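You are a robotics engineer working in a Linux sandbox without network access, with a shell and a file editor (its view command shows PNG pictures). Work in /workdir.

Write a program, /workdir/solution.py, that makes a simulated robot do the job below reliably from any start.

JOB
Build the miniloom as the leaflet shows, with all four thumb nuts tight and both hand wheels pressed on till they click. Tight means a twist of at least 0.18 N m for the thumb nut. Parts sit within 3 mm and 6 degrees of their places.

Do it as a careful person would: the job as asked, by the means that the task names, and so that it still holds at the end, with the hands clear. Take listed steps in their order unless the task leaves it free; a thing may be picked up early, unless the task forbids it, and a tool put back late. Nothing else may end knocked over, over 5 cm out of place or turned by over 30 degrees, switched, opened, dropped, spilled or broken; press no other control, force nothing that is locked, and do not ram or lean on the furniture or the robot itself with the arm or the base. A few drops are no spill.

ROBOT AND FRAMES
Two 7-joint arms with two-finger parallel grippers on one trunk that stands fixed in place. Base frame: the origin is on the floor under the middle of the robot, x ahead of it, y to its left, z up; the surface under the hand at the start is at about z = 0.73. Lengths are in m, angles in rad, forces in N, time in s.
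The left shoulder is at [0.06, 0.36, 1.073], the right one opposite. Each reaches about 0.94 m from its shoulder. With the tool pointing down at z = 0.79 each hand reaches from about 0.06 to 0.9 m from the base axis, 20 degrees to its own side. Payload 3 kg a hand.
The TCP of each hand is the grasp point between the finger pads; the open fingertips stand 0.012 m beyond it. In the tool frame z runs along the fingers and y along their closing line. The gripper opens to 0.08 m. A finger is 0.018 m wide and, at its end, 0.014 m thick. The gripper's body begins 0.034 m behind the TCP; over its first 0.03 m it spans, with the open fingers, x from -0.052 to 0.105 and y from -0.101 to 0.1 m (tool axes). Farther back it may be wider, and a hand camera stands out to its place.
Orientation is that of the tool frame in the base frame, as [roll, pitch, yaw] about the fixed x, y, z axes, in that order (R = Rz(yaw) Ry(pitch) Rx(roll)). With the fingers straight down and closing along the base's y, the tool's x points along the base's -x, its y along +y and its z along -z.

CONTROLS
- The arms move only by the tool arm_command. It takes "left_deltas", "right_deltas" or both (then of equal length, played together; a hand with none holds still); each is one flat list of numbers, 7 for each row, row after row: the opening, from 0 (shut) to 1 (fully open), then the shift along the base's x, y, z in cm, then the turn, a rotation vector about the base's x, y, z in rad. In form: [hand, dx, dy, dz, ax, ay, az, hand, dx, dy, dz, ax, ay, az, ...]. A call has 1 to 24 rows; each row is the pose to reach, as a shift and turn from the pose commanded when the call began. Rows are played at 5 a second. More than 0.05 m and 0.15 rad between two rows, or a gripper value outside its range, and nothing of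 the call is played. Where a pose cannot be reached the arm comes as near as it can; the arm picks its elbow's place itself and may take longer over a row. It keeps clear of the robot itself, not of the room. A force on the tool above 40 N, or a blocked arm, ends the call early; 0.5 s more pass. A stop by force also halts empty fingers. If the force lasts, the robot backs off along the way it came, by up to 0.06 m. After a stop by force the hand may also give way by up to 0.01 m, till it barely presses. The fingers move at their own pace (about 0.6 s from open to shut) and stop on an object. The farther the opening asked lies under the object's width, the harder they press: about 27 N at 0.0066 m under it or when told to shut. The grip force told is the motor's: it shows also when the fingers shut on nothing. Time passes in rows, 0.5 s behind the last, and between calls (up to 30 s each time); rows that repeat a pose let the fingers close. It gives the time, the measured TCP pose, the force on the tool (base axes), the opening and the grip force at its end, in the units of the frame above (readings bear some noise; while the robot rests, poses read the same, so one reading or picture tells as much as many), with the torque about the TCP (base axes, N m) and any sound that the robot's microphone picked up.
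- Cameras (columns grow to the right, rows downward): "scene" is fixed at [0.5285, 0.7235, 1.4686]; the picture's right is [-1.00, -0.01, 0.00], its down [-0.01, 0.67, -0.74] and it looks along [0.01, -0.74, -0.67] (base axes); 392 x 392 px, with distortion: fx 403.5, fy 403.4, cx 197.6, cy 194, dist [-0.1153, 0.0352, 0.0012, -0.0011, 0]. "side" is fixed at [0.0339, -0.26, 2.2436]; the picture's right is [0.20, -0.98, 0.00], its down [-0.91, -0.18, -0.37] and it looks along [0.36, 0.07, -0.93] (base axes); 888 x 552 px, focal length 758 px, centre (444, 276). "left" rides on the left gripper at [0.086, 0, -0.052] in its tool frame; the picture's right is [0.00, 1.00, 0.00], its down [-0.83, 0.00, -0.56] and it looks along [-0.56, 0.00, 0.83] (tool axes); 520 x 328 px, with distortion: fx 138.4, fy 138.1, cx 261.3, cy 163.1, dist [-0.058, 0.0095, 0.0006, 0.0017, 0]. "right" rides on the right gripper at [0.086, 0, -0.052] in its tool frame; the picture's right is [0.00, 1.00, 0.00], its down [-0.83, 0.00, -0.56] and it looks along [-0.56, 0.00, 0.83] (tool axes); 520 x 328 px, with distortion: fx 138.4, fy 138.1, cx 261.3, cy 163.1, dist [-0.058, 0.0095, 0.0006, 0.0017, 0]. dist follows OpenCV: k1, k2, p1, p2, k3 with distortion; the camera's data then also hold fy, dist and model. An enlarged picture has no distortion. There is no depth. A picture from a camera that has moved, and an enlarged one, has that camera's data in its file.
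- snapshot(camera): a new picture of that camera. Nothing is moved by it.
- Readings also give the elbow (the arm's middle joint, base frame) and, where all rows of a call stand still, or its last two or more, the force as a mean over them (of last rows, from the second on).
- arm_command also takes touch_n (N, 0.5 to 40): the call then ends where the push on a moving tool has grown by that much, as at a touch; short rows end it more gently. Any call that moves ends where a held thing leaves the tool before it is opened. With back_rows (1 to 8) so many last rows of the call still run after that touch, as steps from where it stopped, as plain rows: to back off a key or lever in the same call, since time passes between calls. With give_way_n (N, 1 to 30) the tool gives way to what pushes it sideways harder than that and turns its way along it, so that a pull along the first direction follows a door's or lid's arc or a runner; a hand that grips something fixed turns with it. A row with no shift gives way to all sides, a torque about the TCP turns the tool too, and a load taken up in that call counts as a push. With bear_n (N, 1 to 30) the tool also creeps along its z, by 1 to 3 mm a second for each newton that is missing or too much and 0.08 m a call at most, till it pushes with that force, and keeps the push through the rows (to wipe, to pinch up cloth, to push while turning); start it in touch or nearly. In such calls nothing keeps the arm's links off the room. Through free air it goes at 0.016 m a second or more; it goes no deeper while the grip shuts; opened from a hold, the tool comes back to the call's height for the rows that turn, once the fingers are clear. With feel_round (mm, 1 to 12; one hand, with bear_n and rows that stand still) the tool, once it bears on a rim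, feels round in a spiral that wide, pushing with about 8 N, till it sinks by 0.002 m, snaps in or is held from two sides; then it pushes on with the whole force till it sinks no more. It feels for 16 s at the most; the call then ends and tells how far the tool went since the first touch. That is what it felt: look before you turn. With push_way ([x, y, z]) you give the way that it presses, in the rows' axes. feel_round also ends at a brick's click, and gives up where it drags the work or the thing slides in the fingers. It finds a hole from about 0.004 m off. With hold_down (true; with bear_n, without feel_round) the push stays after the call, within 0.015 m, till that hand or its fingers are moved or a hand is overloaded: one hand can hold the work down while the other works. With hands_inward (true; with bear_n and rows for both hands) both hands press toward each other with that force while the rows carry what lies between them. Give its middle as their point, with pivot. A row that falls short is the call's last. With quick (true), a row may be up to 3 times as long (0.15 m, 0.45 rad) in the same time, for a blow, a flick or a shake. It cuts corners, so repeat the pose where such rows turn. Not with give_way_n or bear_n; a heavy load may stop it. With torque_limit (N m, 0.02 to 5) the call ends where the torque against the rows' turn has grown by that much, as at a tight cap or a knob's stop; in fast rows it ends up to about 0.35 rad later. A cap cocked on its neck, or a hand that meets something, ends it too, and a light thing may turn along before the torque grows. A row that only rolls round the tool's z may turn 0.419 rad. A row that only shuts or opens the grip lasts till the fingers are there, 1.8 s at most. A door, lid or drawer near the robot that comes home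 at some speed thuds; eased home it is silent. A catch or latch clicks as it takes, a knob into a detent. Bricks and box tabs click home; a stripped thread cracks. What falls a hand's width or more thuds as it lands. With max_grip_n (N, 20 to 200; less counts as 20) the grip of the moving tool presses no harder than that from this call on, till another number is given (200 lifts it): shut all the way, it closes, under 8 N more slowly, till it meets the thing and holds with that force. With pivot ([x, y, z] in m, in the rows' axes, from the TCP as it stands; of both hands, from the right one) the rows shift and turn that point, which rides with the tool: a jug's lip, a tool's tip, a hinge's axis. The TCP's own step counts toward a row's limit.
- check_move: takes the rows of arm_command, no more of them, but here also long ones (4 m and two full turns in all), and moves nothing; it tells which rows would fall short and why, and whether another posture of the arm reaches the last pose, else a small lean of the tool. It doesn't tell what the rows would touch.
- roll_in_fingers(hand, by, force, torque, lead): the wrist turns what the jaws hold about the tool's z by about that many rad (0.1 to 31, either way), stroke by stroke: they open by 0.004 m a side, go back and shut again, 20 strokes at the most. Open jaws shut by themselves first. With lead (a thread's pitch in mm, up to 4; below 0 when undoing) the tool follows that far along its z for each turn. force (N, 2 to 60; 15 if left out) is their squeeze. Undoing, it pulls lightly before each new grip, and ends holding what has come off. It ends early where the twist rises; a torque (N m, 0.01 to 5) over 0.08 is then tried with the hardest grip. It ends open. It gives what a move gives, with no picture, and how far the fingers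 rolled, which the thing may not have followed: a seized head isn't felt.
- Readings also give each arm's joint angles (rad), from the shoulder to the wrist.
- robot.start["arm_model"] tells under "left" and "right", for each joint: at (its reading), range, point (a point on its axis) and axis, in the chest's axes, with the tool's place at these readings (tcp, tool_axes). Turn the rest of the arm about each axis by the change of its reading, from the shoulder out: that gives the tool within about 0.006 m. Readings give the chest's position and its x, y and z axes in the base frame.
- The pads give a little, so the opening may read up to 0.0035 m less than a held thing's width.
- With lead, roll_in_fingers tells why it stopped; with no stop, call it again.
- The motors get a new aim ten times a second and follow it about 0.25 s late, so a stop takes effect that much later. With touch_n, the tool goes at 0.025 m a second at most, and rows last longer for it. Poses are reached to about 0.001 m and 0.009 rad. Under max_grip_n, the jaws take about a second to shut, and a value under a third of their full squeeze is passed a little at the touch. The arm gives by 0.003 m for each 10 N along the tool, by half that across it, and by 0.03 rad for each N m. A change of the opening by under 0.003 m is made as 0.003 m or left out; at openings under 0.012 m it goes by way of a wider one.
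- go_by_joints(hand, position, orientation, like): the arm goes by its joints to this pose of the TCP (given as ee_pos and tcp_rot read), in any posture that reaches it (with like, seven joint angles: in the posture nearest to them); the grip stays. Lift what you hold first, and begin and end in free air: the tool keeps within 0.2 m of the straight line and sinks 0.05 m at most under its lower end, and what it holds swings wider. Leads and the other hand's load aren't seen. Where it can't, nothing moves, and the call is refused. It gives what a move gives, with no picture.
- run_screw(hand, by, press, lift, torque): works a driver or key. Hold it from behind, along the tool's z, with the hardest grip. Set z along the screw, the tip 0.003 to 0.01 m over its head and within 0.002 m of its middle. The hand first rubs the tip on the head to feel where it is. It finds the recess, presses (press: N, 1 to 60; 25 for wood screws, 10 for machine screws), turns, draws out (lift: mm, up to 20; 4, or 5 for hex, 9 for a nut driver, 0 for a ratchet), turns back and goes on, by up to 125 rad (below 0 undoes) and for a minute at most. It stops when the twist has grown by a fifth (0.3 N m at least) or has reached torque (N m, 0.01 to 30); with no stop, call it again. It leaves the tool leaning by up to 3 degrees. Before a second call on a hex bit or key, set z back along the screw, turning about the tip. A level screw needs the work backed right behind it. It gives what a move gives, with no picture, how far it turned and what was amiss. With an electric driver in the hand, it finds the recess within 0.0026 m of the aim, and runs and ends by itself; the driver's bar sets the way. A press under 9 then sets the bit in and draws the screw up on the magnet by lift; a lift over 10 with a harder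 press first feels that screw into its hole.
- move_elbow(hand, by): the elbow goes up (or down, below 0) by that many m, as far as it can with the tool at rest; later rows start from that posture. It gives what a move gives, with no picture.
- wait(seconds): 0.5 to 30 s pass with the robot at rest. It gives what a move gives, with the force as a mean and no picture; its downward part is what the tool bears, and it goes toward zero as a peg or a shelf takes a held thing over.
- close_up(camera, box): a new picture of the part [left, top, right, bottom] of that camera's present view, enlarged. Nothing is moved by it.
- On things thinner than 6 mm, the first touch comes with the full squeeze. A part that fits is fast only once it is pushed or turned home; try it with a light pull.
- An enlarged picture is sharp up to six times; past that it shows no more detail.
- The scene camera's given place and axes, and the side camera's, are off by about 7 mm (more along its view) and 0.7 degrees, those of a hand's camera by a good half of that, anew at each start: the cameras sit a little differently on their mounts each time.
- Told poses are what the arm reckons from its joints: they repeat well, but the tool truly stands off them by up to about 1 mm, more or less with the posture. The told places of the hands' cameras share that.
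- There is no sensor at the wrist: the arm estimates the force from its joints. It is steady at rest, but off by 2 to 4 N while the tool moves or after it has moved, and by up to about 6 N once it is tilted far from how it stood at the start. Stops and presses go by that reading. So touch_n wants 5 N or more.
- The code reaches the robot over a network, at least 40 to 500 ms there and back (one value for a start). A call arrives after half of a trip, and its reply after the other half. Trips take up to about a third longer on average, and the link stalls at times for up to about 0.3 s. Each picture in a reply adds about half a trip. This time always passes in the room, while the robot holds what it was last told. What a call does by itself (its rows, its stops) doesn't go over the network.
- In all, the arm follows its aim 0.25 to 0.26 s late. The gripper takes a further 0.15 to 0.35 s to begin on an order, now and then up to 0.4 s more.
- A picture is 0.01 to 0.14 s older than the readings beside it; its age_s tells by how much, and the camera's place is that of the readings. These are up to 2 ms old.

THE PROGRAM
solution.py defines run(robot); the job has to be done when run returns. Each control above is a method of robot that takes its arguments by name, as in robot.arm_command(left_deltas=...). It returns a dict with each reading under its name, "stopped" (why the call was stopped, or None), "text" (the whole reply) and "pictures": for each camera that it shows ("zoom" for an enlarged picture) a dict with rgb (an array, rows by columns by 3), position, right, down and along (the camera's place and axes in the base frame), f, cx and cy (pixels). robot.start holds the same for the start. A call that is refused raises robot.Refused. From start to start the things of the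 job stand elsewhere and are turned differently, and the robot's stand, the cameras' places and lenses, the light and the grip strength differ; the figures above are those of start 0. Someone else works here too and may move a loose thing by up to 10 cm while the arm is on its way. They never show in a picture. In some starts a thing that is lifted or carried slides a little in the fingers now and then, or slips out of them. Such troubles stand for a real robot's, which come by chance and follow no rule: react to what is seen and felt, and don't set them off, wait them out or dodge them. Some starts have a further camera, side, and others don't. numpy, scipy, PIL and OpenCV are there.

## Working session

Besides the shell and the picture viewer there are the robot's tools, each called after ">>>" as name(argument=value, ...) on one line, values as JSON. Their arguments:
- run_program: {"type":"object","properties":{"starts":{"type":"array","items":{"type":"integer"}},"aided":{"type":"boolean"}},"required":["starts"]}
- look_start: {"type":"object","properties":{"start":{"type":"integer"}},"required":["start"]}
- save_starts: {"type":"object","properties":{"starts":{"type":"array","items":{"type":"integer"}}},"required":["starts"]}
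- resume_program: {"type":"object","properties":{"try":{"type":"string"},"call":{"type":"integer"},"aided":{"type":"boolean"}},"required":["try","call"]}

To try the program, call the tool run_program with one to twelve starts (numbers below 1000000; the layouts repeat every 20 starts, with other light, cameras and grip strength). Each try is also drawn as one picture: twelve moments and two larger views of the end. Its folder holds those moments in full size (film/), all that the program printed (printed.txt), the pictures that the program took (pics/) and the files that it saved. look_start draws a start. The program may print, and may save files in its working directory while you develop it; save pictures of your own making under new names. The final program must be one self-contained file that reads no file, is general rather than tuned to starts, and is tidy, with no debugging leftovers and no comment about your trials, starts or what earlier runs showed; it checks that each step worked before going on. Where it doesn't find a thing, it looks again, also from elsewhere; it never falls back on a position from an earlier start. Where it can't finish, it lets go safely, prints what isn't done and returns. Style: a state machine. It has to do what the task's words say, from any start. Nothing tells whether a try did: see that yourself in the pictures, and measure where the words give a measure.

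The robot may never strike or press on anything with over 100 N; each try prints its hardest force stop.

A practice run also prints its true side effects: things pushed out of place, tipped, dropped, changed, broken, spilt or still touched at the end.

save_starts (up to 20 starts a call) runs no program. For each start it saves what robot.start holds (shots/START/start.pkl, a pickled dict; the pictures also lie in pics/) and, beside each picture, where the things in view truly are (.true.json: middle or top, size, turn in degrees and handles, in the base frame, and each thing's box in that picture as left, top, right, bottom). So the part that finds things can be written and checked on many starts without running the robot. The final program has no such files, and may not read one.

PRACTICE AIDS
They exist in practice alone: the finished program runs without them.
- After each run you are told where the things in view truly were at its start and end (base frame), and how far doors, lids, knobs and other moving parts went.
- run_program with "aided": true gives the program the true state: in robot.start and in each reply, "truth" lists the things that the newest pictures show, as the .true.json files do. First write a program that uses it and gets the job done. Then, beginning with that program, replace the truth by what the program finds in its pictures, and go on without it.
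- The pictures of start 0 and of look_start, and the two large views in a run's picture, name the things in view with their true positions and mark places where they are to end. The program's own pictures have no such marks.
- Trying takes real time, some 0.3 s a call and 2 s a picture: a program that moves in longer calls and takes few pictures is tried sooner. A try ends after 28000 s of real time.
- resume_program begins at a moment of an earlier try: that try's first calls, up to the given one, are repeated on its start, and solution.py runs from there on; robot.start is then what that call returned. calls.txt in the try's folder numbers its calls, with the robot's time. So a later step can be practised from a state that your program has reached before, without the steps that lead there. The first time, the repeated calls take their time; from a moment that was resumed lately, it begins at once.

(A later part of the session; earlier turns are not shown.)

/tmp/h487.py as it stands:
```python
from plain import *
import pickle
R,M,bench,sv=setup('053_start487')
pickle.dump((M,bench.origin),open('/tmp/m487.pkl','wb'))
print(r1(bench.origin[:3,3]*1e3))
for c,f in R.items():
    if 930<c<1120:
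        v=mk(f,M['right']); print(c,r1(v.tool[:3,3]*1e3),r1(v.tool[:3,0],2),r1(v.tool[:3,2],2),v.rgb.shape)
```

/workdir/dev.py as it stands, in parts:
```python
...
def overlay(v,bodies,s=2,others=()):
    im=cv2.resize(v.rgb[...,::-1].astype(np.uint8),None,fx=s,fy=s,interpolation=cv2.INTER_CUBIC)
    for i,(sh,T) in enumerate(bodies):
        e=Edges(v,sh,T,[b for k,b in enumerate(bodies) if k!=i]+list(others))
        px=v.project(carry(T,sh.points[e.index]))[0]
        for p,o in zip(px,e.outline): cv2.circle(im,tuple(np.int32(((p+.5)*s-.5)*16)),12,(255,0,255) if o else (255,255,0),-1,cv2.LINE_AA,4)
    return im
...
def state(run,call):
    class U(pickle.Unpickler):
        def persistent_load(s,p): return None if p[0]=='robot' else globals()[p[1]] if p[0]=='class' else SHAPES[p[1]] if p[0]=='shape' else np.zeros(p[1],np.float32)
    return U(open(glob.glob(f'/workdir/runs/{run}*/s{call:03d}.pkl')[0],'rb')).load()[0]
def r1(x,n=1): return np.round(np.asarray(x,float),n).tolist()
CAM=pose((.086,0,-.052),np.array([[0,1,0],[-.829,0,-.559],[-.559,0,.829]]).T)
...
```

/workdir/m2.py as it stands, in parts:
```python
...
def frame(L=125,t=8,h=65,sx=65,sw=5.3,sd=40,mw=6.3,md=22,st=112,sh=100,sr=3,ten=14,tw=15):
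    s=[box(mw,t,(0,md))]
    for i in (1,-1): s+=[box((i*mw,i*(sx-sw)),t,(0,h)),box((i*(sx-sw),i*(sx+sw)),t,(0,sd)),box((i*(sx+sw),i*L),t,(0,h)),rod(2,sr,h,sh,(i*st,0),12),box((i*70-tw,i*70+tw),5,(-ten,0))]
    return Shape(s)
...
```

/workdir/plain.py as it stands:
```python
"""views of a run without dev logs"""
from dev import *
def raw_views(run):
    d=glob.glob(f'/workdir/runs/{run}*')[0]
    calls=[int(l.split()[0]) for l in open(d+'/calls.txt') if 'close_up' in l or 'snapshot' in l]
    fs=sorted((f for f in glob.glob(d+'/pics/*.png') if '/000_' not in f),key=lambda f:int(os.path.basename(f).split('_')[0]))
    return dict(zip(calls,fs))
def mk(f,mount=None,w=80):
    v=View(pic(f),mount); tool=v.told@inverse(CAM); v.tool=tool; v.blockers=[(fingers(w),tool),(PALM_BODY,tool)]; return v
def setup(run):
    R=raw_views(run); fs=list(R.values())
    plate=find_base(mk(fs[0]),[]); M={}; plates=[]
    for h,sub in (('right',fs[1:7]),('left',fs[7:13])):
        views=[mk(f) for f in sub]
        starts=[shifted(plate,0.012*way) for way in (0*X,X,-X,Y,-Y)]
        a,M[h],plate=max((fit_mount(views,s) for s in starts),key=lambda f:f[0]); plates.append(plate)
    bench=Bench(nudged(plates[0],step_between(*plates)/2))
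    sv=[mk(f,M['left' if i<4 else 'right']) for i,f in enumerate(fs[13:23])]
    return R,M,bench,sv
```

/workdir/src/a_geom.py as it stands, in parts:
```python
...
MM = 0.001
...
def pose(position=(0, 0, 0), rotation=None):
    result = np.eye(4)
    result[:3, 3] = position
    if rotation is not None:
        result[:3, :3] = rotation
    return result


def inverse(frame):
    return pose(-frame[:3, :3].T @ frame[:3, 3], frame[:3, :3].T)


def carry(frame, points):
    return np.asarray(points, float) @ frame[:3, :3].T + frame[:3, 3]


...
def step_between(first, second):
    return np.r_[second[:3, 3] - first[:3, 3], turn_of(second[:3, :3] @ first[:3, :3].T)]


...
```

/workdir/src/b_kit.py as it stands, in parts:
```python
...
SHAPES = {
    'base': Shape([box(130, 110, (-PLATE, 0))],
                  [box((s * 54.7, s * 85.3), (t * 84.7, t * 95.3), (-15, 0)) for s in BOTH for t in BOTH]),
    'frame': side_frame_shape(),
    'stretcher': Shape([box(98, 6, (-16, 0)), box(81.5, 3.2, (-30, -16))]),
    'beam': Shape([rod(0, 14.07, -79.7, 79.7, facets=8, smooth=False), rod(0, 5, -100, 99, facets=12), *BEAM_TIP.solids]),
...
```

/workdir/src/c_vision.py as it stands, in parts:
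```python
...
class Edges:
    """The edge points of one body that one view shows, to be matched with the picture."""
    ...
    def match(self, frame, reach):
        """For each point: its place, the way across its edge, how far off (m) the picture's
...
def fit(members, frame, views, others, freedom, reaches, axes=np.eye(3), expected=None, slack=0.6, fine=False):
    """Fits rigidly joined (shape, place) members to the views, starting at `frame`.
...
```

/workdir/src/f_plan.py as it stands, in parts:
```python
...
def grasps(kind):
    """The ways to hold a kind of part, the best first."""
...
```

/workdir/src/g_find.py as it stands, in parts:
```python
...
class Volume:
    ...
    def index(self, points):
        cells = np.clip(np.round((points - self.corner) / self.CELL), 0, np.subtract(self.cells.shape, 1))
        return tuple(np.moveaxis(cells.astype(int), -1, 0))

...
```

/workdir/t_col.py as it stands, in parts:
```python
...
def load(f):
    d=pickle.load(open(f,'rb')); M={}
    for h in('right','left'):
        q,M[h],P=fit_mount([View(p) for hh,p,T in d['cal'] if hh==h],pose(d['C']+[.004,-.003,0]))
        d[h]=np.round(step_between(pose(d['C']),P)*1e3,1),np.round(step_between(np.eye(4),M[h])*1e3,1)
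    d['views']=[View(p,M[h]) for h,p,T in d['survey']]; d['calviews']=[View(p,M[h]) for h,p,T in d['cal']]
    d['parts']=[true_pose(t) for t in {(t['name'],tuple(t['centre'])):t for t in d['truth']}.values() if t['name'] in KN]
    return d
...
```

View /tmp/m1.png

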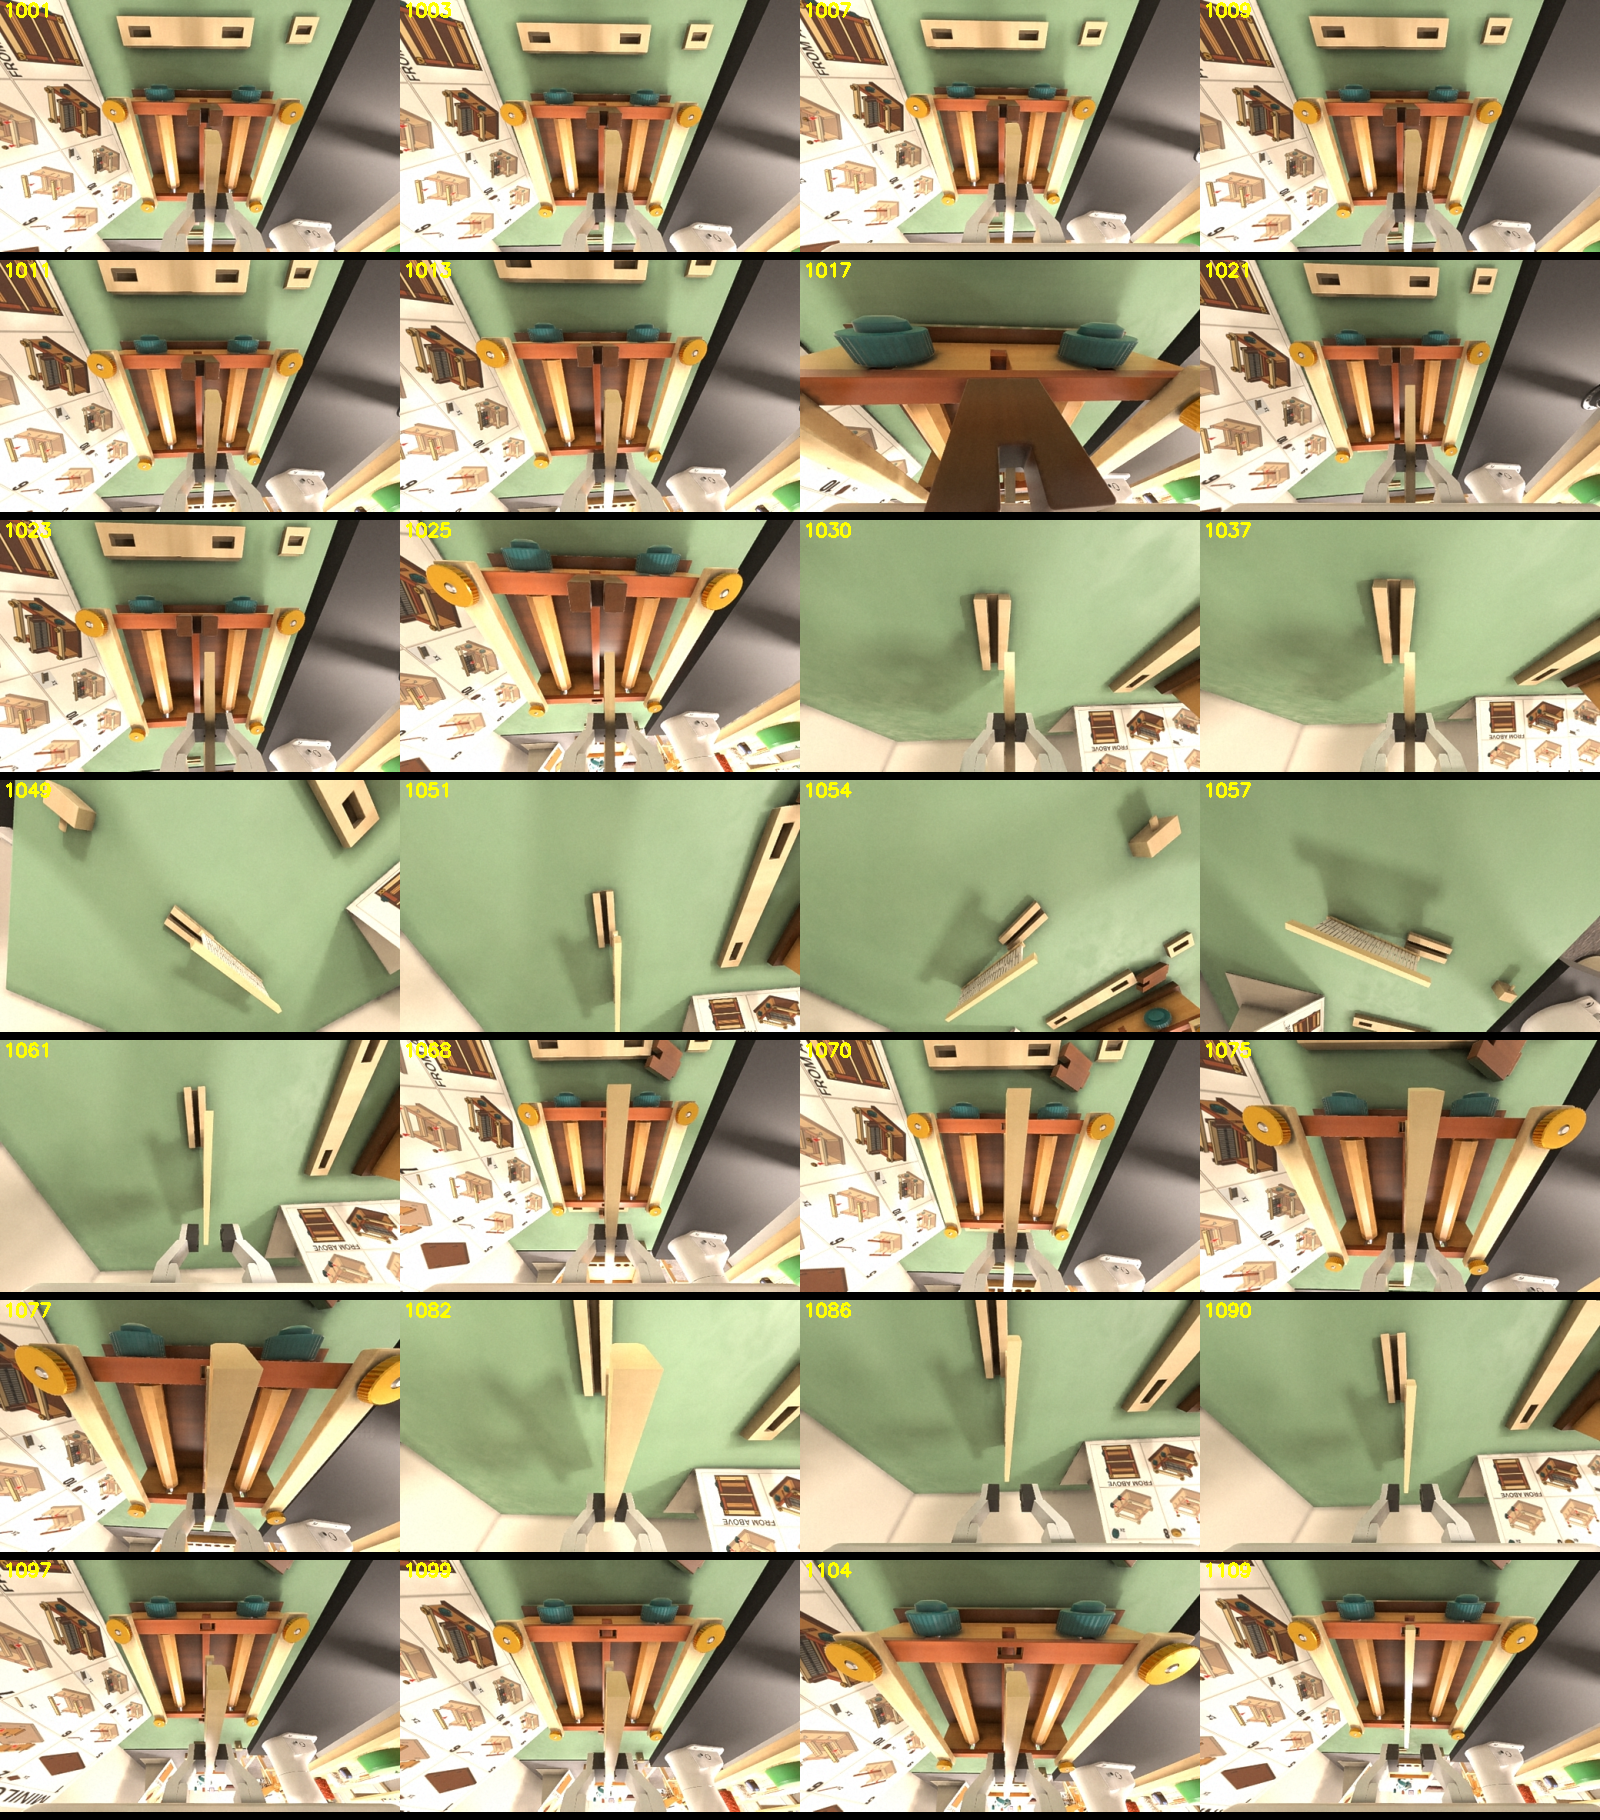

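```bash
cd /workdir; cat > /tmp/hs.py <<'E'
import glob,re,sys,os
for d in sorted(glob.glob('runs/03[46]_*')+glob.glob('runs/043_*')+glob.glob('runs/046_*')+glob.glob('runs/050_*')):
    if not os.path.exists(d+'/log.txt'): continue
    on=False; out=[]
    for l in open(d+'/log.txt'):
        if ' approach ' in l:
            on=' heddle ' in l and 'ASIDE' not in l
            if on: out.append('|| '+' '.join(l.split()[5:11]))
        elif on:
            if l.startswith('   held'):
                v=eval(l[l.rindex('['):]); q=l[l.index('['):l.index(']')+1]
                out.append('h'+q.replace(' ','').replace('0.','.')+'(%.0f %.0f %.0f|%.0f %.0f %.0f)'%tuple(v))
            elif l.startswith('      at'): out.append('STOP'+l.split('at')[1].strip().replace(' ',''))
            elif re.match(r'\d+ t\d+ r\d+ (retry|release|recover)',l): out.append(l.split()[3]+(l.split()[5] if 'short' in l else ''))
    print(d[5:],' '.join(out).replace('-0 ','0 ').replace('-0|','0|').replace('-0)','0)')[:330])
E
python3 /tmp/hs.py
```

```text
034_start120 
034_start121 || right heddle mid -25 pitch 0 h[.89,.66](1 0 0|0 4 1) h[.95,.68](0 0 0|0 4 1) h[.98,.7](0 0 0|0 3 2) STOP[0.2,0.9,2.3] release2.3
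034_start122 || right heddle mid -25 pitch 0 h[.99,.77](0 0 0|0 3 -2) h[.99,.77](0 0 0|0 3 0) h[1.0,.77](0 0 0|0 2 -1) STOP[0.3,-0.3,2.4] release2.4
034_start123 
034_start124 || right heddle mid -25 pitch 0 h[.9,.69](0 -1 0|0 3 1) h[.91,.68](0 0 0|0 2 0) h[.99,.75](0 0 0|0 1 -1) STOP[0.2,-0.5,2.1] release2.1
034_start125 || right heddle mid -25 pitch 0 h[.87,.67](1 0 0|0 3 -1) h[.97,.77](0 0 0|0 3 0) h[1.0,.84](0 0 0|0 2 -1) STOP[-0.2,-0.3,2.2] release2.2
034_start126 || right heddle mid -25 pitch 0 h[.82,.65](1 -1 0|0 3 1) h[.92,.69](0 0 0|0 2 3) h[.99,.72](0 0 -2|-2 -27 -2) STOP[0.7,-2.3,19.1] STOP[0.6,-1.9,18.6] STOP[-0.6,-7.0,6.8] STOP[0.9,-2.8,1.1] release1.1
034_start127 || right heddle mid -25 pitch 0 h[.83,.64](1 0 0|0 3 -2) h[.89,.68](0 0 0|0 1 1) h[.95,.71](0 0 0|0 2 -1) STOP[0.1,0.1,2.8] release2.8
034_start128 || right heddle mid -25 pitch 0 h[.85,.67](0 0 0|0 4 2) h[.89,.73](0 0 0|0 3 4) h[.97,.77](0 0 0|0 3 1) STOP[-0.0,-2.4,16.3] STOP[0.9,-2.9,0.2] release0.2
034_start131 || right heddle mid -25 pitch 0 h[.87,.82](1 -1 2|-6 62 -2) h[.96,.81](0 0 0|-2 -1 -1) h[.96,.82](0 0 0|-1 -3 -2) STOP[0.5,0.3,3.0] release3.0
034_start143 
034_start147 || right heddle mid -25 pitch 0 h[.8,.74](1 0 -5|3 -12 -4) h[.96,.83](0 0 0|0 2 1) h[.8,.75](2 0 -3|1 -37 -2) h[.87,.83](-1 0 -3|4 -84 -15) h[.82,.79](1 -2 6|4 -62 9) STOP[-0.4,-0.3,14.7] STOP[-0.7,0.3,2.7] release2.7
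036_start129 || right heddle mid -25 pitch 0 h[.98,.78](0 0 0|0 5 -1) h[.99,.78](0 0 0|0 2 0) h[1.0,.79](0 0 0|0 2 0) STOP[0.3,0.2,2.5] release2.5
036_start130 || right heddle mid -25 pitch 0 h[.93,.76](-1 -1 2|-2 52 7) h[.94,.79](0 0 0|0 -1 0) h[1.0,.82](0 0 0|0 0 1) STOP[0.4,0.8,2.9] release2.9
036_start132 || right heddle mid -25 pitch 0 h[.89,.7](-1 0 0|0 2 -3) h[.95,.73](0 0 0|0 2 -2) h[.99,.77](0 0 0|0 -1 -3) STOP[0.8,0.9,1.8] release2.6
036_start133 || right heddle mid -25 pitch 0 h[.87,.81](1 -1 3|-3 85 -1) h[.91,.81](0 0 0|0 -3 -1) h[.86,.74](0 0 0|0 -1 -1) STOP[-0.4,0.3,2.9] release2.9
036_start134 || right heddle mid -25 pitch 0 h[.82,.66](1 -1 0|0 3 -3) h[.94,.71](0 0 0|0 2 1) h[1.0,.73](0 0 0|0 2 1) STOP[0.4,-0.7,2.0] release2.0
036_start135 || right heddle mid -25 pitch 0 h[.67,.65](0 1 0|-2 5 1) h[.93,.76](0 0 0|0 3 -2) h[.97,.85](0 0 0|-2 1 -1) release1.5
036_start136 || right heddle mid -25 pitch 0 h[.9,.68](0 -1 0|0 4 4) h[.97,.73](0 0 0|0 4 5) h[.99,.74](0 0 0|0 2 0) STOP[0.2,0.4,0.5] release0.5
036_start137 || right heddle mid -25 pitch 0 h[.93,.73](0 0 -1|-3 7 0) h[.96,.75](0 0 0|-1 6 0) h[.96,.74](0 0 0|-2 2 0) STOP[0.1,1.2,3.3] release3.7
036_start138 || right heddle mid -25 pitch 0 h[.93,.77](-2 1 5|0 97 -1) h[.98,.8](0 0 0|0 -1 0) h[.96,.77](0 0 0|0 1 1) STOP[-0.0,0.2,2.3] release2.3
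036_start140 || right heddle mid -25 pitch 0 h[.88,.76](1 -1 0|3 8 2) h[.98,.83](0 0 0|4 5 3) h[.99,.83](2 0 -4|4 -42 7) h[.94,.74](-1 0 0|0 0 -1) STOP[0.7,-1.9,4.8] release6.0
036_start163 || right heddle mid -25 pitch 0 h[.89,.71](-1 0 0|0 2 1) h[.94,.73](0 0 0|0 1 0) h[1.0,.81](0 0 0|0 0 0) STOP[0.4,-2.8,18.3] STOP[0.6,-2.7,18.0] STOP[0.0,-3.2,1.5] h[.99,.83](0 0 0|0 -3 1) release1.8
036_start183 || right heddle mid -25 pitch 0 h[.9,.74](0 0 0|-2 5 1) h[.83,.73](0 0 0|-3 2 0) h[.76,.73](0 0 0|-2 -1 0) STOP[1.0,-2.4,19.4] STOP[1.2,-2.7,18.9] STOP[1.4,-5.9,7.2] STOP[-0.1,-3.0,1.7] release3.1
043_start303 || right heddle mid -25 pitch 0 h[.82,.67](-1 0 0|0 4 -2) h[.95,.72](0 0 0|0 2 0) h[.99,.78](0 0 0|0 2 -1) STOP[-0.7,-0.2,15.0] STOP[0.1,-4.3,7.8] STOP[1.1,-2.8,2.3] h[.98,.79](0 0 0|0 4 -2) release2.9
043_start308 || right heddle mid -25 pitch 0 h[.89,.74](2 0 0|0 3 -1) h[.93,.77](0 0 0|-3 4 -1) h[.84,.82](0 0 0|2 -2 0) release1.7
043_start324 || right heddle mid -25 pitch 0 h[.81,.79](0 0 0|2 2 2) h[.89,.84](0 0 0|3 0 1) h[.85,.83](0 1 4|3 -2 -3) h[.79,.77](0 0 0|0 -1 2) release-1.9
043_start332 || right heddle mid -25 pitch 0 h[.88,.78](1 0 0|1 -1 -2) h[.82,.81](0 0 0|0 -4 1) h[.76,.74](0 0 0|0 -7 -1) STOP[0.3,-0.2,6.9] retry5.6 h[.83,.82](1 0 0|-1 -3 -3) h[.93,.85](0 0 0|-4 -50 -4) h[.93,.86](-1 0 -1|-4 -35 2) h[.89,.83](0 -1 2|-2 -40 6) STOP[-0.3,-2.6,10.6] STOP[0.2,-1.8,-1.1] release-0.1
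043_start338 
043_start357 
043_start366 || right heddle mid -25 pitch 0 h[.86,.67](1 0 0|0 1 3) h[.92,.68](0 0 0|0 1 1) h[.99,.72](0 0 0|0 1 0) release1.3
043_start374 || right heddle mid -25 pitch 0 h[.92,.74](1 0 0|0 1 3) h[.96,.74](0 0 0|0 -1 0) h[.99,.76](0 0 0|0 0 -1) STOP[0.2,0.3,1.5] release1.5
043_start375 || right heddle mid -25 pitch 0 h[.82,.67](0 0 0|0 3 -2) h[.9,.73](0 0 0|0 2 0) h[.99,.77](0 0 0|0 1 -1) STOP[-0.2,0.6,2.3] release2.3
043_start380 || right heddle mid -25 pitch 0 h[.85,.67](1 0 0|0 3 -3) h[.95,.69](0 0 0|0 2 -1) h[1.0,.72](0 0 0|0 2 1) STOP[0.1,0.4,2.7] release2.7
043_start394 || right heddle mid -25 pitch 0 h[.87,.7](1 -1 0|0 2 0) h[.95,.73](0 0 0|0 1 0) h[1.0,.75](0 0 0|0 -1 -1) STOP[0.7,-3.0,12.5] STOP[0.2,1.7,0.9] release2.5
043_start399 || right heddle mid -25 pitch 0 h[.93,.74](2 0 0|0 1 -1) h[.95,.72](0 0 0|0 2 -1) h[.99,.74](0 0 0|0 0 -2) STOP[0.7,-0.2,2.4] release2.4
046_start500 || right heddle mid -25 pitch 0 recover || right heddle mid -25 pitch 0 h[.98,.72](0 0 0|0 1 0) h[1.0,.73](0 0 0|0 1 0) h[1.0,.73](0 0 0|0 1 1) STOP[0.1,0.1,2.7] release2.7
046_start501 || right heddle mid -25 pitch 0 h[.83,.68](-1 1 0|0 2 2) h[.92,.7](0 0 0|0 2 -1) h[.99,.74](0 0 0|0 1 -1) STOP[-0.3,0.5,2.4] release2.4
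046_start502 || right heddle mid -25 pitch 0 h[.93,.74](0 0 0|0 4 0) h[.97,.76](0 0 0|0 3 0) h[.99,.81](0 0 0|0 2 0) STOP[0.2,0.1,3.1] release3.1
046_start504 || right heddle mid -25 pitch 0 recover || right heddle mid 89 pitch 0 h[.95,.93](0 0 0|0 -1 -1) h[.96,.82](0 0 -1|0 7 3) h[.65,.62](0 0 0|0 6 1) h[1.0,.84](0 0 0|0 2 0) h[1.0,.85](0 0 0|0 0 -1) STOP[0.8,3.2,15.7] STOP[-0.8,4.8,6.7] STOP[0.8,3.1,1.3] h[.99,.87](0 0 0|0 2 -1) release1.5
046_start505 || right heddle mid -25 pitch 0 recover || right heddle mid -25 pitch 0 h[.93,.76](0 0 0|0 0 -1) h[.92,.79](0 0 0|-2 0 0) h[.76,.73](0 0 0|0 0 0) STOP[-0.3,1.0,2.8] release2.8
046_start506 || right heddle mid -25 pitch 0 recover || right heddle mid -25 pitch 0 h[.84,.65](1 0 0|0 3 2) h[.93,.69](0 0 0|0 2 0) h[.99,.73](0 0 0|0 2 0) STOP[0.1,-0.5,2.8] release2.8
046_start508 || right heddle mid -25 pitch 0 recover || right heddle mid -25 pitch 0 h[.98,.77](0 0 0|0 1 -2) h[.93,.7](0 0 0|0 2 0) h[1.0,.76](0 0 0|0 0 0) STOP[0.6,0.4,1.7] release1.7
046_start509 || right heddle mid -25 pitch 0 recover || right heddle mid -25 pitch 0 h[.87,.66](0 0 0|0 1 -1) h[.9,.67](0 0 0|0 2 0) h[.95,.7](0 0 0|0 1 -1) STOP[0.2,0.1,1.8] release1.8
046_start510 || right heddle mid -25 pitch 0 recover || right heddle mid -25 pitch 0 h[.94,.77](1 0 0|0 4 -1) h[.96,.75](0 0 0|0 5 0) h[.98,.78](0 0 0|0 3 -1) STOP[0.4,-2.2,17.9] STOP[0.7,-2.1,18.0] STOP[-0.0,-3.0,0.4] h[.99,.83](0 0 0|0 5 0) release0.8
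046_start511 
046_start513 || right heddle mid -25 pitch 0 recover || right heddle mid -25 pitch 0 h[.82,.69](0 0 0|0 3 0) h[.9,.71](0 0 0|0 3 0) h[.99,.76](0 0 0|0 2 1) STOP[0.1,-0.2,2.0] release2.0
046_start515 || right heddle mid -25 pitch 0 recover || right heddle mid -94 pitch 0 h[.66,.55](0 0 0|0 2 2) h[.99,.75](0 0 0|0 1 -3) h[1.0,.77](0 0 0|0 3 0) h[1.0,.75](0 0 0|0 2 0) h[1.0,.75](0 0 0|0 0 -1) STOP[0.2,-0.5,2.5] release2.5
050_start460 || right heddle mid -25 pitch 0 h[.91,.69](0 1 0|0 4 2) h[.94,.71](0 0 0|0 4 -1) h[1.0,.76](0 0 0|0 2 -1) release2.4
050_start463 || right heddle mid -25 pitch 0 h[.82,.68](0 0 0|0 2 0) h[.89,.71](0 0 0|0 1 1) h[1.0,.78](0 0 0|0 0 0) STOP[0.1,-1.8,18.8] STOP[0.3,-2.0,18.4] STOP[-0.1,-2.7,1.4] release2.1
050_start467 || right heddle mid -25 pitch 0 h[.96,.72](0 0 0|0 2 1) h[1.0,.75](0 0 0|0 1 0) h[1.0,.75](0 0 0|0 1 0) STOP[-0.1,1.0,2.0] release2.0
050_start470 || right heddle mid -25 pitch 0 h[.85,.66](1 0 0|0 2 1) h[.92,.67](0 0 0|0 2 -1) h[.99,.71](0 0 0|0 1 0) STOP[0.2,0.4,2.9] release2.9
050_start471 || right heddle mid -25 pitch 0 h[.83,.63](0 0 0|0 3 2) h[.9,.68](0 0 0|0 2 0) h[.96,.72](0 0 0|0 0 -4) STOP[0.6,1.7,1.9] release1.8
050_start472 || right heddle mid -25 pitch 0 h[.8,.66](0 -1 0|0 2 -2) h[.87,.69](0 0 0|0 2 1) h[.96,.74](0 0 0|0 2 0) STOP[-0.4,-0.0,2.1] release2.1
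050_start474 || right heddle mid -25 pitch 0 h[.8,.71](0 0 2|-1 52 0) h[.8,.68](0 0 0|0 0 1) h[.98,.78](0 0 0|0 -1 -1) STOP[0.3,0.3,2.6] release2.6
050_start475 || right heddle mid -25 pitch 0 h[.91,.71](-1 1 0|0 0 0) h[.94,.75](1 0 0|0 1 0) h[.99,.75](0 0 0|0 -3 -3) STOP[0.7,-2.4,17.8] STOP[1.2,-2.3,17.9] h[.99,.75](0 0 -3|-1 -36 -1) release4.0
050_start476 || right heddle mid -25 pitch 0 h[.82,.66](0 0 0|0 1 0) h[.9,.69](0 0 0|0 1 0) h[.99,.74](0 0 0|0 0 0) STOP[0.3,1.2,2.1] release2.2
050_start477 || right heddle mid -25 pitch 0 h[.88,.72](0 0 0|0 4 -1) h[.92,.74](0 0 0|0 4 0) h[1.0,.8](0 0 0|0 3 0) STOP[0.0,-0.1,2.6] release2.6
050_start478 || right heddle mid -25 pitch 0 h[.83,.74](0 0 0|0 5 -2) h[.87,.8](0 0 0|-1 2 -1) h[.75,.72](-1 -1 4|-12 21 5) h[.77,.74](0 0 0|0 0 0) release-0.9
050_start479 || right heddle mid -25 pitch 0 h[.84,.7](0 1 0|0 1 0) h[.88,.67](0 0 0|0 0 0) h[.97,.74](0 0 -2|-9 -36 -3) h[.98,.71](1 0 -3|0 -57 -3) h[.99,.69](2 0 -3|0 -75 -2) STOP[-1.7,5.8,5.8] h[.99,.7](1 0 -2|0 -34 6) release4.2
```

```bash
cd /workdir && cat src/c_vision.py
```

```text
# ---------------------------------------------------------------- pictures

CONTRAST = np.array([[0.33, 0.34, 0.33], [1.2, -1.2, 0], [0.3, 0.3, -0.6]], np.float32)
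TABLE_TINT = np.array([-0.18, 0.27, 4.9])


def tints(rgb):
    """Two logarithmic colour ratios and the brightness, each against the table top: the commonest of the greens."""
    logs = np.log(cv2.GaussianBlur(rgb, (0, 0), 0.8) + 6)
    tint = np.dstack([logs[..., 0] - logs[..., 1], logs[..., 1] - logs[..., 2], logs[..., :2].max(-1)])
    pixels, table = tint[::2, ::2].reshape(-1, 3), TABLE_TINT
    red, yellow = pixels[:, 0], pixels[:, 1]
    greens = pixels[(np.abs(red - table[0]) < 0.24) & (np.abs(yellow - red - table[1] + table[0]) < 0.16)]
    if len(greens) > 0.02 * len(pixels):
        some = greens[::len(greens) // 300 + 1, :2]
        commonest = some[np.argmax((length(some[:, None] - some) < 0.04).sum(1))]
        table = np.median(pixels[(np.abs(pixels[:, :2] - commonest) < (0.1, 0.12)).all(1)], 0)
    return (tint - table).astype(np.float32)


class View:
    """A picture with its camera. `mount` corrects the told place of the camera."""

    def __init__(self, picture, mount=None, blockers=()):
        self.rgb = np.asarray(picture['rgb'], np.float32)
        self.contrast = cv2.GaussianBlur(self.rgb @ CONTRAST.T, (0, 0), 0.7)
        self.tint = tints(self.rgb)
        axes = np.array([picture[name] for name in ('right', 'down', 'along')], float).T
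        self.told = pose(picture['position'], Rotation.from_matrix(axes).as_matrix())
        self.focal = np.array([picture['f'], picture.get('fy', picture['f'])], float)
        self.centre = np.array([picture['cx'], picture['cy']], float) - 0.5
        self.dist = np.asarray(picture.get('dist', np.zeros(5)), float)
        self.blockers = list(blockers)
        self.remount(np.eye(4) if mount is None else mount)

    def remount(self, mount):
        self.camera = self.told @ mount
        self.eye = self.camera[:3, 3]

    def project(self, points):
        """Pixels of the points, and whether they lie in the picture."""
        local = carry(inverse(self.camera), points)
        flat = local[..., :2] / np.maximum(local[..., 2:], 1e-3)
        square = np.minimum((flat ** 2).sum(-1, keepdims=True), 6)
        pixels = flat * (1 + self.dist[0] * square + self.dist[1] * square ** 2) * self.focal + self.centre
        size = np.array(self.rgb.shape[1::-1])
        return pixels, (local[..., 2] > 0.02) & ((pixels > 2) & (pixels < size - 3)).all(-1)

    def heights(self, shape, frame):
        """For each pixel of an enlarged picture: the height at which its line of sight meets the body, or 0."""
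        heights = np.zeros(self.rgb.shape[:2], np.float32)
        for solid in shape.solids:
            outline = cv2.convexHull(np.int32(np.clip(self.project(carry(frame, solid.corners))[0], -3e4, 3e4)))
            rows, columns = np.nonzero(cv2.fillConvexPoly(np.zeros(heights.shape, np.uint8), outline, 1))
            rays = np.c_[(np.c_[columns, rows] - self.centre) / self.focal, np.ones(len(rows))] @ self.camera[:3, :3].T
            met = self.eye[2] + solid.meets(carry(inverse(frame), self.eye), rays @ frame[:3, :3]) * -np.abs(rays[:, 2])
            heights[rows, columns] = np.maximum(heights[rows, columns], met)
        return heights

    def unhidden(self, points, bodies):
        free = np.ones(len(points), bool)
        for shape, frame in list(bodies) + self.blockers:
            into = inverse(frame)
            free[free] = ~shape.hides(carry(into, self.eye), carry(into, points[free]), 0.5 * MM)
        return free


def sample(image, pixels):
    pixels = np.asarray(pixels, np.float32)
    return cv2.remap(image, pixels[..., 0], pixels[..., 1], cv2.INTER_LINEAR, borderMode=cv2.BORDER_REPLICATE)


class Edges:
    """The edge points of one body that one view shows, to be matched with the picture."""

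    def __init__(self, view, shape, frame, others):
        self.view, self.shape = view, shape
        index, outline = shape.edges_seen_from(carry(inverse(frame), view.eye))
        points = carry(frame, shape.points[index])
        keep = view.project(points)[1]
        keep[keep] = view.unhidden(points[keep], others)
        self.index, self.outline = index[keep], outline[keep]

    def match(self, frame, reach):
        """For each point: its place, the way across its edge, how far off (m) the picture's
        edge lies that way, the size of a pixel there, and the edge's strength."""
        view = self.view
        points = carry(frame, self.shape.points[self.index])
        tangents = self.shape.tangents[self.index] @ frame[:3, :3].T
        across = unit(np.cross(tangents, points - view.eye))
        pixels = view.project(points)[0]
        along = unit(view.project(points + 1e-4 * tangents)[0] - pixels)
        normal = along[:, ::-1] * (1, -1)
        scale = ((view.project(points + 1e-4 * across)[0] - pixels) * normal).sum(1) / 1e-4
        normal, scale = normal * np.sign(scale)[:, None], np.maximum(np.abs(scale), 1)
        span = np.clip(reach * scale, 2, 40)
        steps = np.arange(-np.ceil(span.max()) - 2, np.ceil(span.max()) + 3)
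        line = pixels[:, None] + steps[None, :, None] * normal[:, None]
        profile = sum(sample(view.contrast, line + side * along[:, None]) for side in (-1.0, 0.0, 1.0)) / 3
        slope = length(profile[:, 2:] - profile[:, :-2])
        slope /= profile[:, :, 0].mean(1, keepdims=True) + 40
        before, middle, after, steps = slope[:, :-2], slope[:, 1:-1], slope[:, 2:], steps[2:-2]
        peaks = (middle >= before) & (middle > after) & (np.abs(steps) <= span[:, None])
        best = np.argmax(peaks * np.sqrt(middle) * np.exp(-(steps / span[:, None]) ** 2), 1)
        pick = np.arange(len(best)), best
        bend = np.minimum(before[pick] + after[pick] - 2 * middle[pick], -1e-9)
        offset = steps[best] + np.clip(0.5 * (before[pick] - after[pick]) / bend, -0.5, 0.5)
        return points, across, offset / scale, 1 / scale, middle[pick] * peaks[pick]

    def equations(self, frame, reach, fine=False):
        """Points, ways across, misses and their weights. `fine` takes the shape's sizes to be exact."""
        points, across, miss, pixel, strength = self.match(frame, reach)
        trust = np.clip(strength / 0.1 - 0.2, 0, 1) * np.where(self.outline, 1, 0.3)
        doubt = np.hypot(0.3 * pixel, 0.04 * MM) if fine else np.hypot(pixel, 0.5 * MM)
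        return points, across, miss, trust / doubt ** 2


def robust_step(rows, miss, weight, scale, stiffness, strayed):
    """A least-squares step that sheds outliers; a prior pulls back what has strayed."""
    step = np.zeros(rows.shape[1])
    for width in (2 * scale, scale, scale, scale):
        share = weight / (1 + ((miss - rows @ step) / width) ** 2) ** 2
        weighted = rows * share[:, None]
        step = np.linalg.solve(weighted.T @ rows + np.diag(stiffness), weighted.T @ miss - stiffness * strayed)
    return step


class Fit:
    """The outcome of fitting shapes to pictures. `quality` is the share of their outline
    that the pictures confirm, `weakest` that share for the worst confirmed direction."""

    def __init__(self, frame, matches, slack):
        self.frame, self.quality, self.weakest, self.count = frame, 0.0, 0.0, 0
        if not matches:
            return
        _, across, miss, pixel, strength = (np.concatenate(column) for column in zip(*matches))
        self.count = len(miss)
        if self.count < 10:
            return
        good = np.clip(strength / 0.06 - 0.5, 0, 1) * np.exp(-(miss / (slack * MM + 0.6 * pixel)) ** 4)
        self.quality = good.mean()
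        bearing = (across @ frame[:3, :3]) ** 2
        self.weakest = ((good @ bearing + 0.3) / (bearing.sum(0) + 0.6)).min()

    @property
    def merit(self):
        return self.quality + self.weakest


def fit(members, frame, views, others, freedom, reaches, axes=np.eye(3), expected=None, slack=0.6, fine=False):
    """Fits rigidly joined (shape, place) members to the views, starting at `frame`.
    `freedom` is the spread allowed (3 x mm, 3 x degrees, along `axes`) about `expected`;
    `reaches` are the search widths (mm), round by round; `slack` (mm) is how far off an edge still counts."""
    expected = frame if expected is None else expected
    stiffness = 1 / np.r_[np.array(freedom[:3]) * MM, np.radians(freedom[3:])] ** 2
    both = np.kron(np.eye(2), axes)

    def gather():
        placed = [(shape, frame @ place) for shape, place in members]
        found = [(Edges(view, *placed[i], placed[:i] + placed[i + 1:] + list(others)), members[i][1])
                 for view in views for i in range(len(members))]
        return [(edges, place) for edges, place in found if len(edges.index)]

    seen, seen_at = gather(), frame
    for reach in reaches:
        if not seen:
            break
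        points, across, miss, weight = (np.concatenate(column) for column in zip(
            *[edges.equations(frame @ place, reach * MM, fine) for edges, place in seen]))
        rows = np.hstack([across, np.cross(points - frame[:3, 3], across)]) @ both
        step = robust_step(rows, miss, 0.3 * weight, max(0.4 * reach, 0.5) * MM, stiffness,
                           step_between(expected, frame) @ both)
        frame = nudged(frame, both @ step)
        if length(step_between(seen_at, frame) * (1, 1, 1, 0.05, 0.05, 0.05)) > 3 * MM:
            seen, seen_at = gather(), frame
    return Fit(frame, [[column[edges.outline] for column in edges.match(frame @ place, (1.4 + slack) * MM)]
                       for edges, place in seen], slack)


def fit_mount(views, plate):
    """Finds how a hand's camera truly sits, and the plate, from views with the hand turned and shifted.
    Returns how well the views agree with that, the mount and the plate."""
    mount, expected = np.eye(4), plate
    stiffness = 1 / np.array([0.02, 0.02, 1e-5, 1e-5, 1e-5, 0.1] + [0.004] * 3 + [0.007] * 3) ** 2
    for reach in np.geomspace(22, 1.5, 14):
        rows, misses, weights = [], [], []
        for view in views:
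            view.remount(mount)
            points, across, miss, weight = Edges(view, SHAPES['base'], plate, ()).equations(plate, reach * MM)
            told = view.told[:3, :3]
            rows.append(np.hstack([across, np.cross(points - plate[:3, 3], across),
                                   -across @ told, -np.cross(points - view.eye, across) @ told]))
            misses.append(miss)
            weights.append(weight)
        step = robust_step(np.vstack(rows), np.concatenate(misses), 0.1 * np.concatenate(weights),
                           0.5 * reach * MM, stiffness,
                           np.r_[step_between(expected, plate), step_between(np.eye(4), mount)])
        plate, mount = nudged(plate, step[:6]), nudged(mount, step[6:])
    return fit([(SHAPES['base'], ALONE)], plate, views, (), [1] * 6, ()).quality, mount, plate
```

```bash
cd /workdir
cat > /tmp/h2.py <<'E'
from plain import *
import pickle
R=raw_views('053_start487'); M,O=pickle.load(open('/tmp/m487.pkl','rb'))
sh=SHAPES['heddle']; ims=[]
for c,mid in ((940,-25),(942,-25),(947,-25),(983,-45)):
    v=mk(R[c],M['right'],7)
    g=[g for g in grasps('heddle') if abs(inverse(g.tool)[0,3]*1e3-mid)<1 and abs(g.tool[2,0])<.01][0]
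    held=inverse(g.tool)
    k=fit([(sh,held)],v.tool,[v],[],(1.5,.7,1e-3,.3,1e-3,.4),(2.5,2,1.5,1,1),v.tool[:3,:3])
    T=k.frame@held; e=Edges(v,sh,T,[])
    P,A,miss,pix,st=e.match(T,1*MM); L=carry(inverse(v.tool),P)*1e3; out=np.sign((A@v.tool[:3,1])*(L[:,1]-(inverse(v.tool)@T)[1,3]*1e3))
    print(c,r1(step_between(v.tool,k.frame)*1e3))
    side=e.outline&(np.abs(A@v.tool[:3,1])>.9)&(L[:,2]<0)
    for s in (1,-1):
        m=side&(np.sign(L[:,1]-(inverse(v.tool)@T)[1,3]*1e3)==s); o=np.argsort(L[m,0])
        print('  ',s,' '.join(f'{x:.0f}:{y:.2f}' for x,y in zip(L[m,0][o][::2],(miss/pix*out)[m][o][::2])))
    im=overlay(v,[(sh,T)],4); ims.append(im[400:1300,880:1280])
cv2.imwrite('/tmp/m1.png',np.hstack(ims))
E
python3 /tmp/h2.py
```

```text
940 [0.1, -1.0, -0.0, -0.0, -0.0, -0.6]
   1 -58:1.01 -53:0.93 -48:0.34 -43:1.20 -38:2.19 -33:0.03 -28:0.03 -23:-0.02 12:-0.00 17:-0.01 22:-0.00 27:-0.22 32:0.04 37:-0.19 42:0.15 47:0.06 52:0.09 57:0.07 62:0.11 67:0.08 72:0.26 77:0.17
   -1 
942 [0.1, -1.0, 0.0, 0.0, -1.2, -0.4]
   1 -58:-0.19 -53:-0.14 -48:0.01 -43:0.19 -38:0.05 -33:-0.01 -28:0.04 -23:0.04 12:-0.01 17:0.06 22:0.09 27:-0.22 32:0.17 37:0.03 42:0.03 47:0.08 52:0.13 57:0.12 62:0.07 67:0.08 72:0.25 77:0.17
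   -1 
947 [0.1, -1.0, 0.0, -0.0, -1.2, 0.1]
   1 -58:0.23 -53:0.03 -48:0.07 -43:0.24 -38:0.06 -33:0.07 -28:0.10 -23:0.08 12:-0.10 17:0.03 22:0.02 27:0.02 32:0.04 37:0.03 42:0.04 47:-0.01 52:-0.15 57:0.12 62:-0.04 67:0.06 72:0.22 77:0.19
   -1 
983 [0.2, -0.2, -0.0, -0.0, -0.4, -2.0]
   1 -56:0.67 -51:-0.04 -46:3.13 -41:-0.31 -36:-0.29 -31:-0.18 -26:-0.23 -21:-0.21 14:-0.07 19:-0.01 24:0.03 29:-0.33 34:0.05 38:0.24 43:0.26 48:0.53 53:0.61 57:1.11
   -1 
```

View /tmp/m1.png

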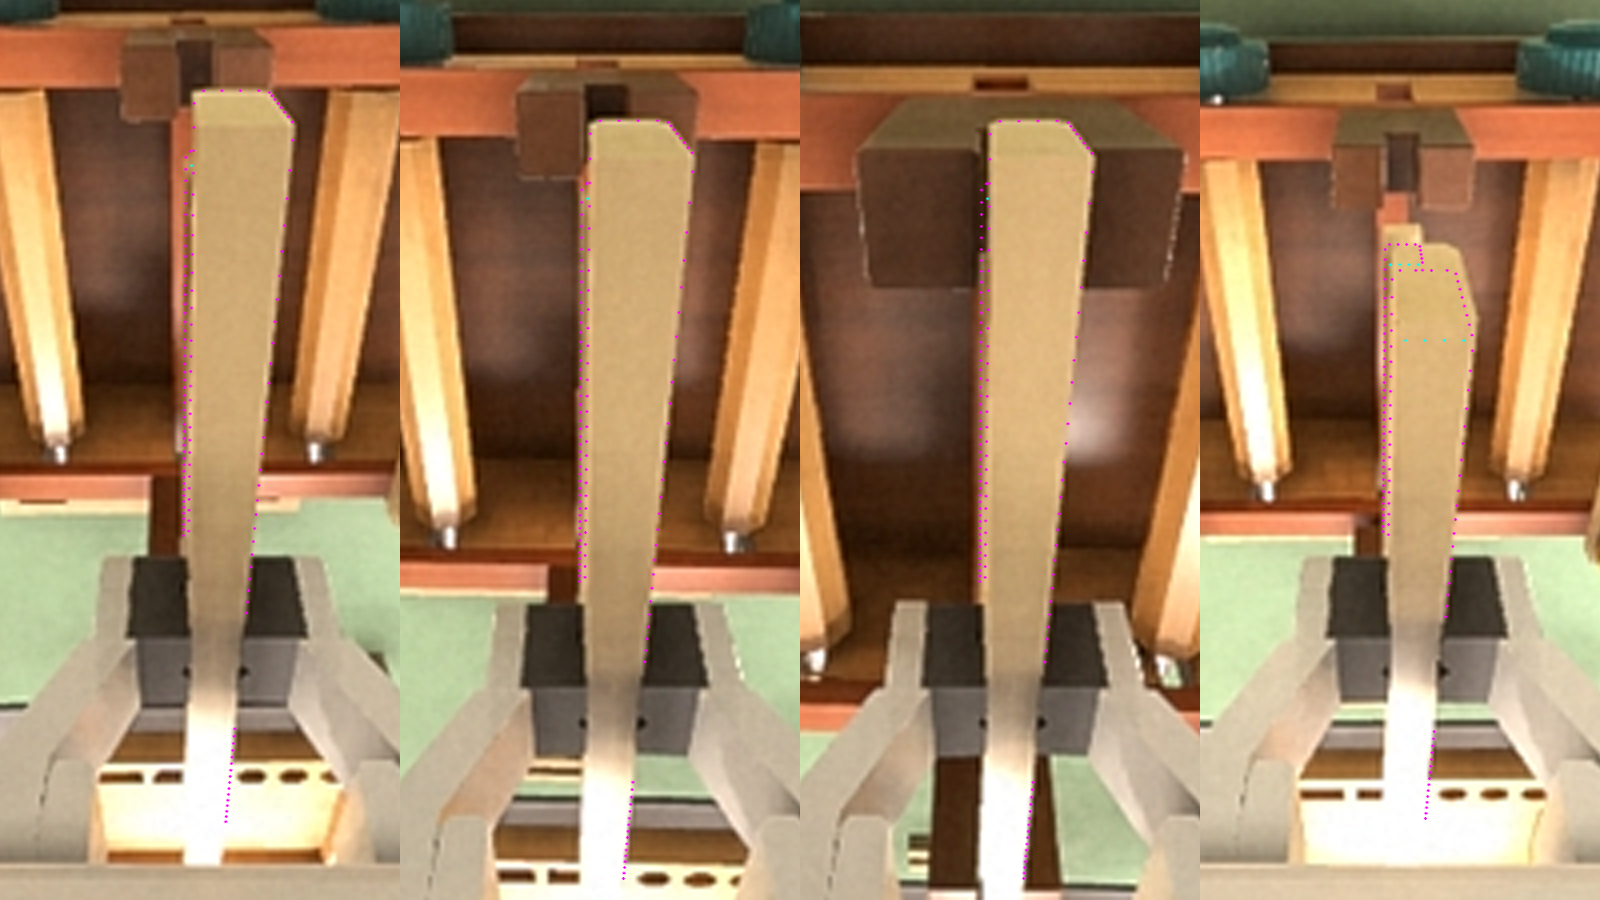

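```bash
cd /workdir; cat > /tmp/hd.py <<'E'
from plain import *
import pickle
out=[]
for d in sorted(sum((glob.glob(f'runs/{b}_start*') for b in ('034','036','043','045','046','047','050','053')),[])):
    run=os.path.basename(d); R=raw_views(run)
    try:
        if os.path.exists(d+'/log.txt'):
            c=max(int(os.path.basename(f)[1:-4]) for f in glob.glob(d+'/s*.pkl')); B=state(run,c); M={h:a.mount for h,a in B.arms.items()}; O=B.bench.plate.frame
        else:
            _,M,bench,_=setup(run); O=bench.origin
    except Exception as e: print(run,'fail',e); continue
    pics=[]
    for c,f in R.items():
        j=json.load(open(f[:-3]+'json')); axes=np.array([j[n] for n in ('right','down','along')],float).T
        tool=pose(j['position'],Rotation.from_matrix(axes).as_matrix())@inverse(CAM); p=(tool[:3,3]-O[:3,3])*1e3
        if c>500 and abs(p[0])<22 and -50<p[1]<-0 and 120<p[2]<245 and tool[1,0]<-.95: pics.append((c,f,round(p[2])))
    out.append((run,M['right'],O,pics)); print(run,r1((CAM@M['right'])[1,3]*1e3),[(c,z) for c,f,z in pics][:9],flush=True)
pickle.dump(out,open('/tmp/hd.pkl','wb'))
E
timeout 570 python3 /tmp/hd.py 2>&1 | cut -c1-110 | awk 'NR%6==0'
```

```text
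034_start125 -3.4 []
034_start147 5.0 []
036_start135 3.7 []
036_start183 3.7 []
043_start357 3.7 []
043_start399 -0.9 []
045_start416 fail list index out of range
045_start427 fail list index out of range
046_start506 -1.3 []
046_start515 1.5 []
047_start446 fail 'NoneType' object is not subscriptable
047_start458 -3.0 []
050_start472 0.2 [(787, 229), (789, 212), (794, 148), (799, 201), (800, 201)]
050_start479 -2.2 [(812, 229), (814, 211), (819, 148), (821, 147), (823, 145), (827, 129), (831, 195), (832, 1
053_start485 -4.8 [(852, 227), (854, 207), (858, 134), (860, 212), (862, 208), (867, 143), (872, 199), (873, 1
053_start491 -4.2 [(824, 228), (826, 210), (831, 146), (836, 198), (837, 198)]
```

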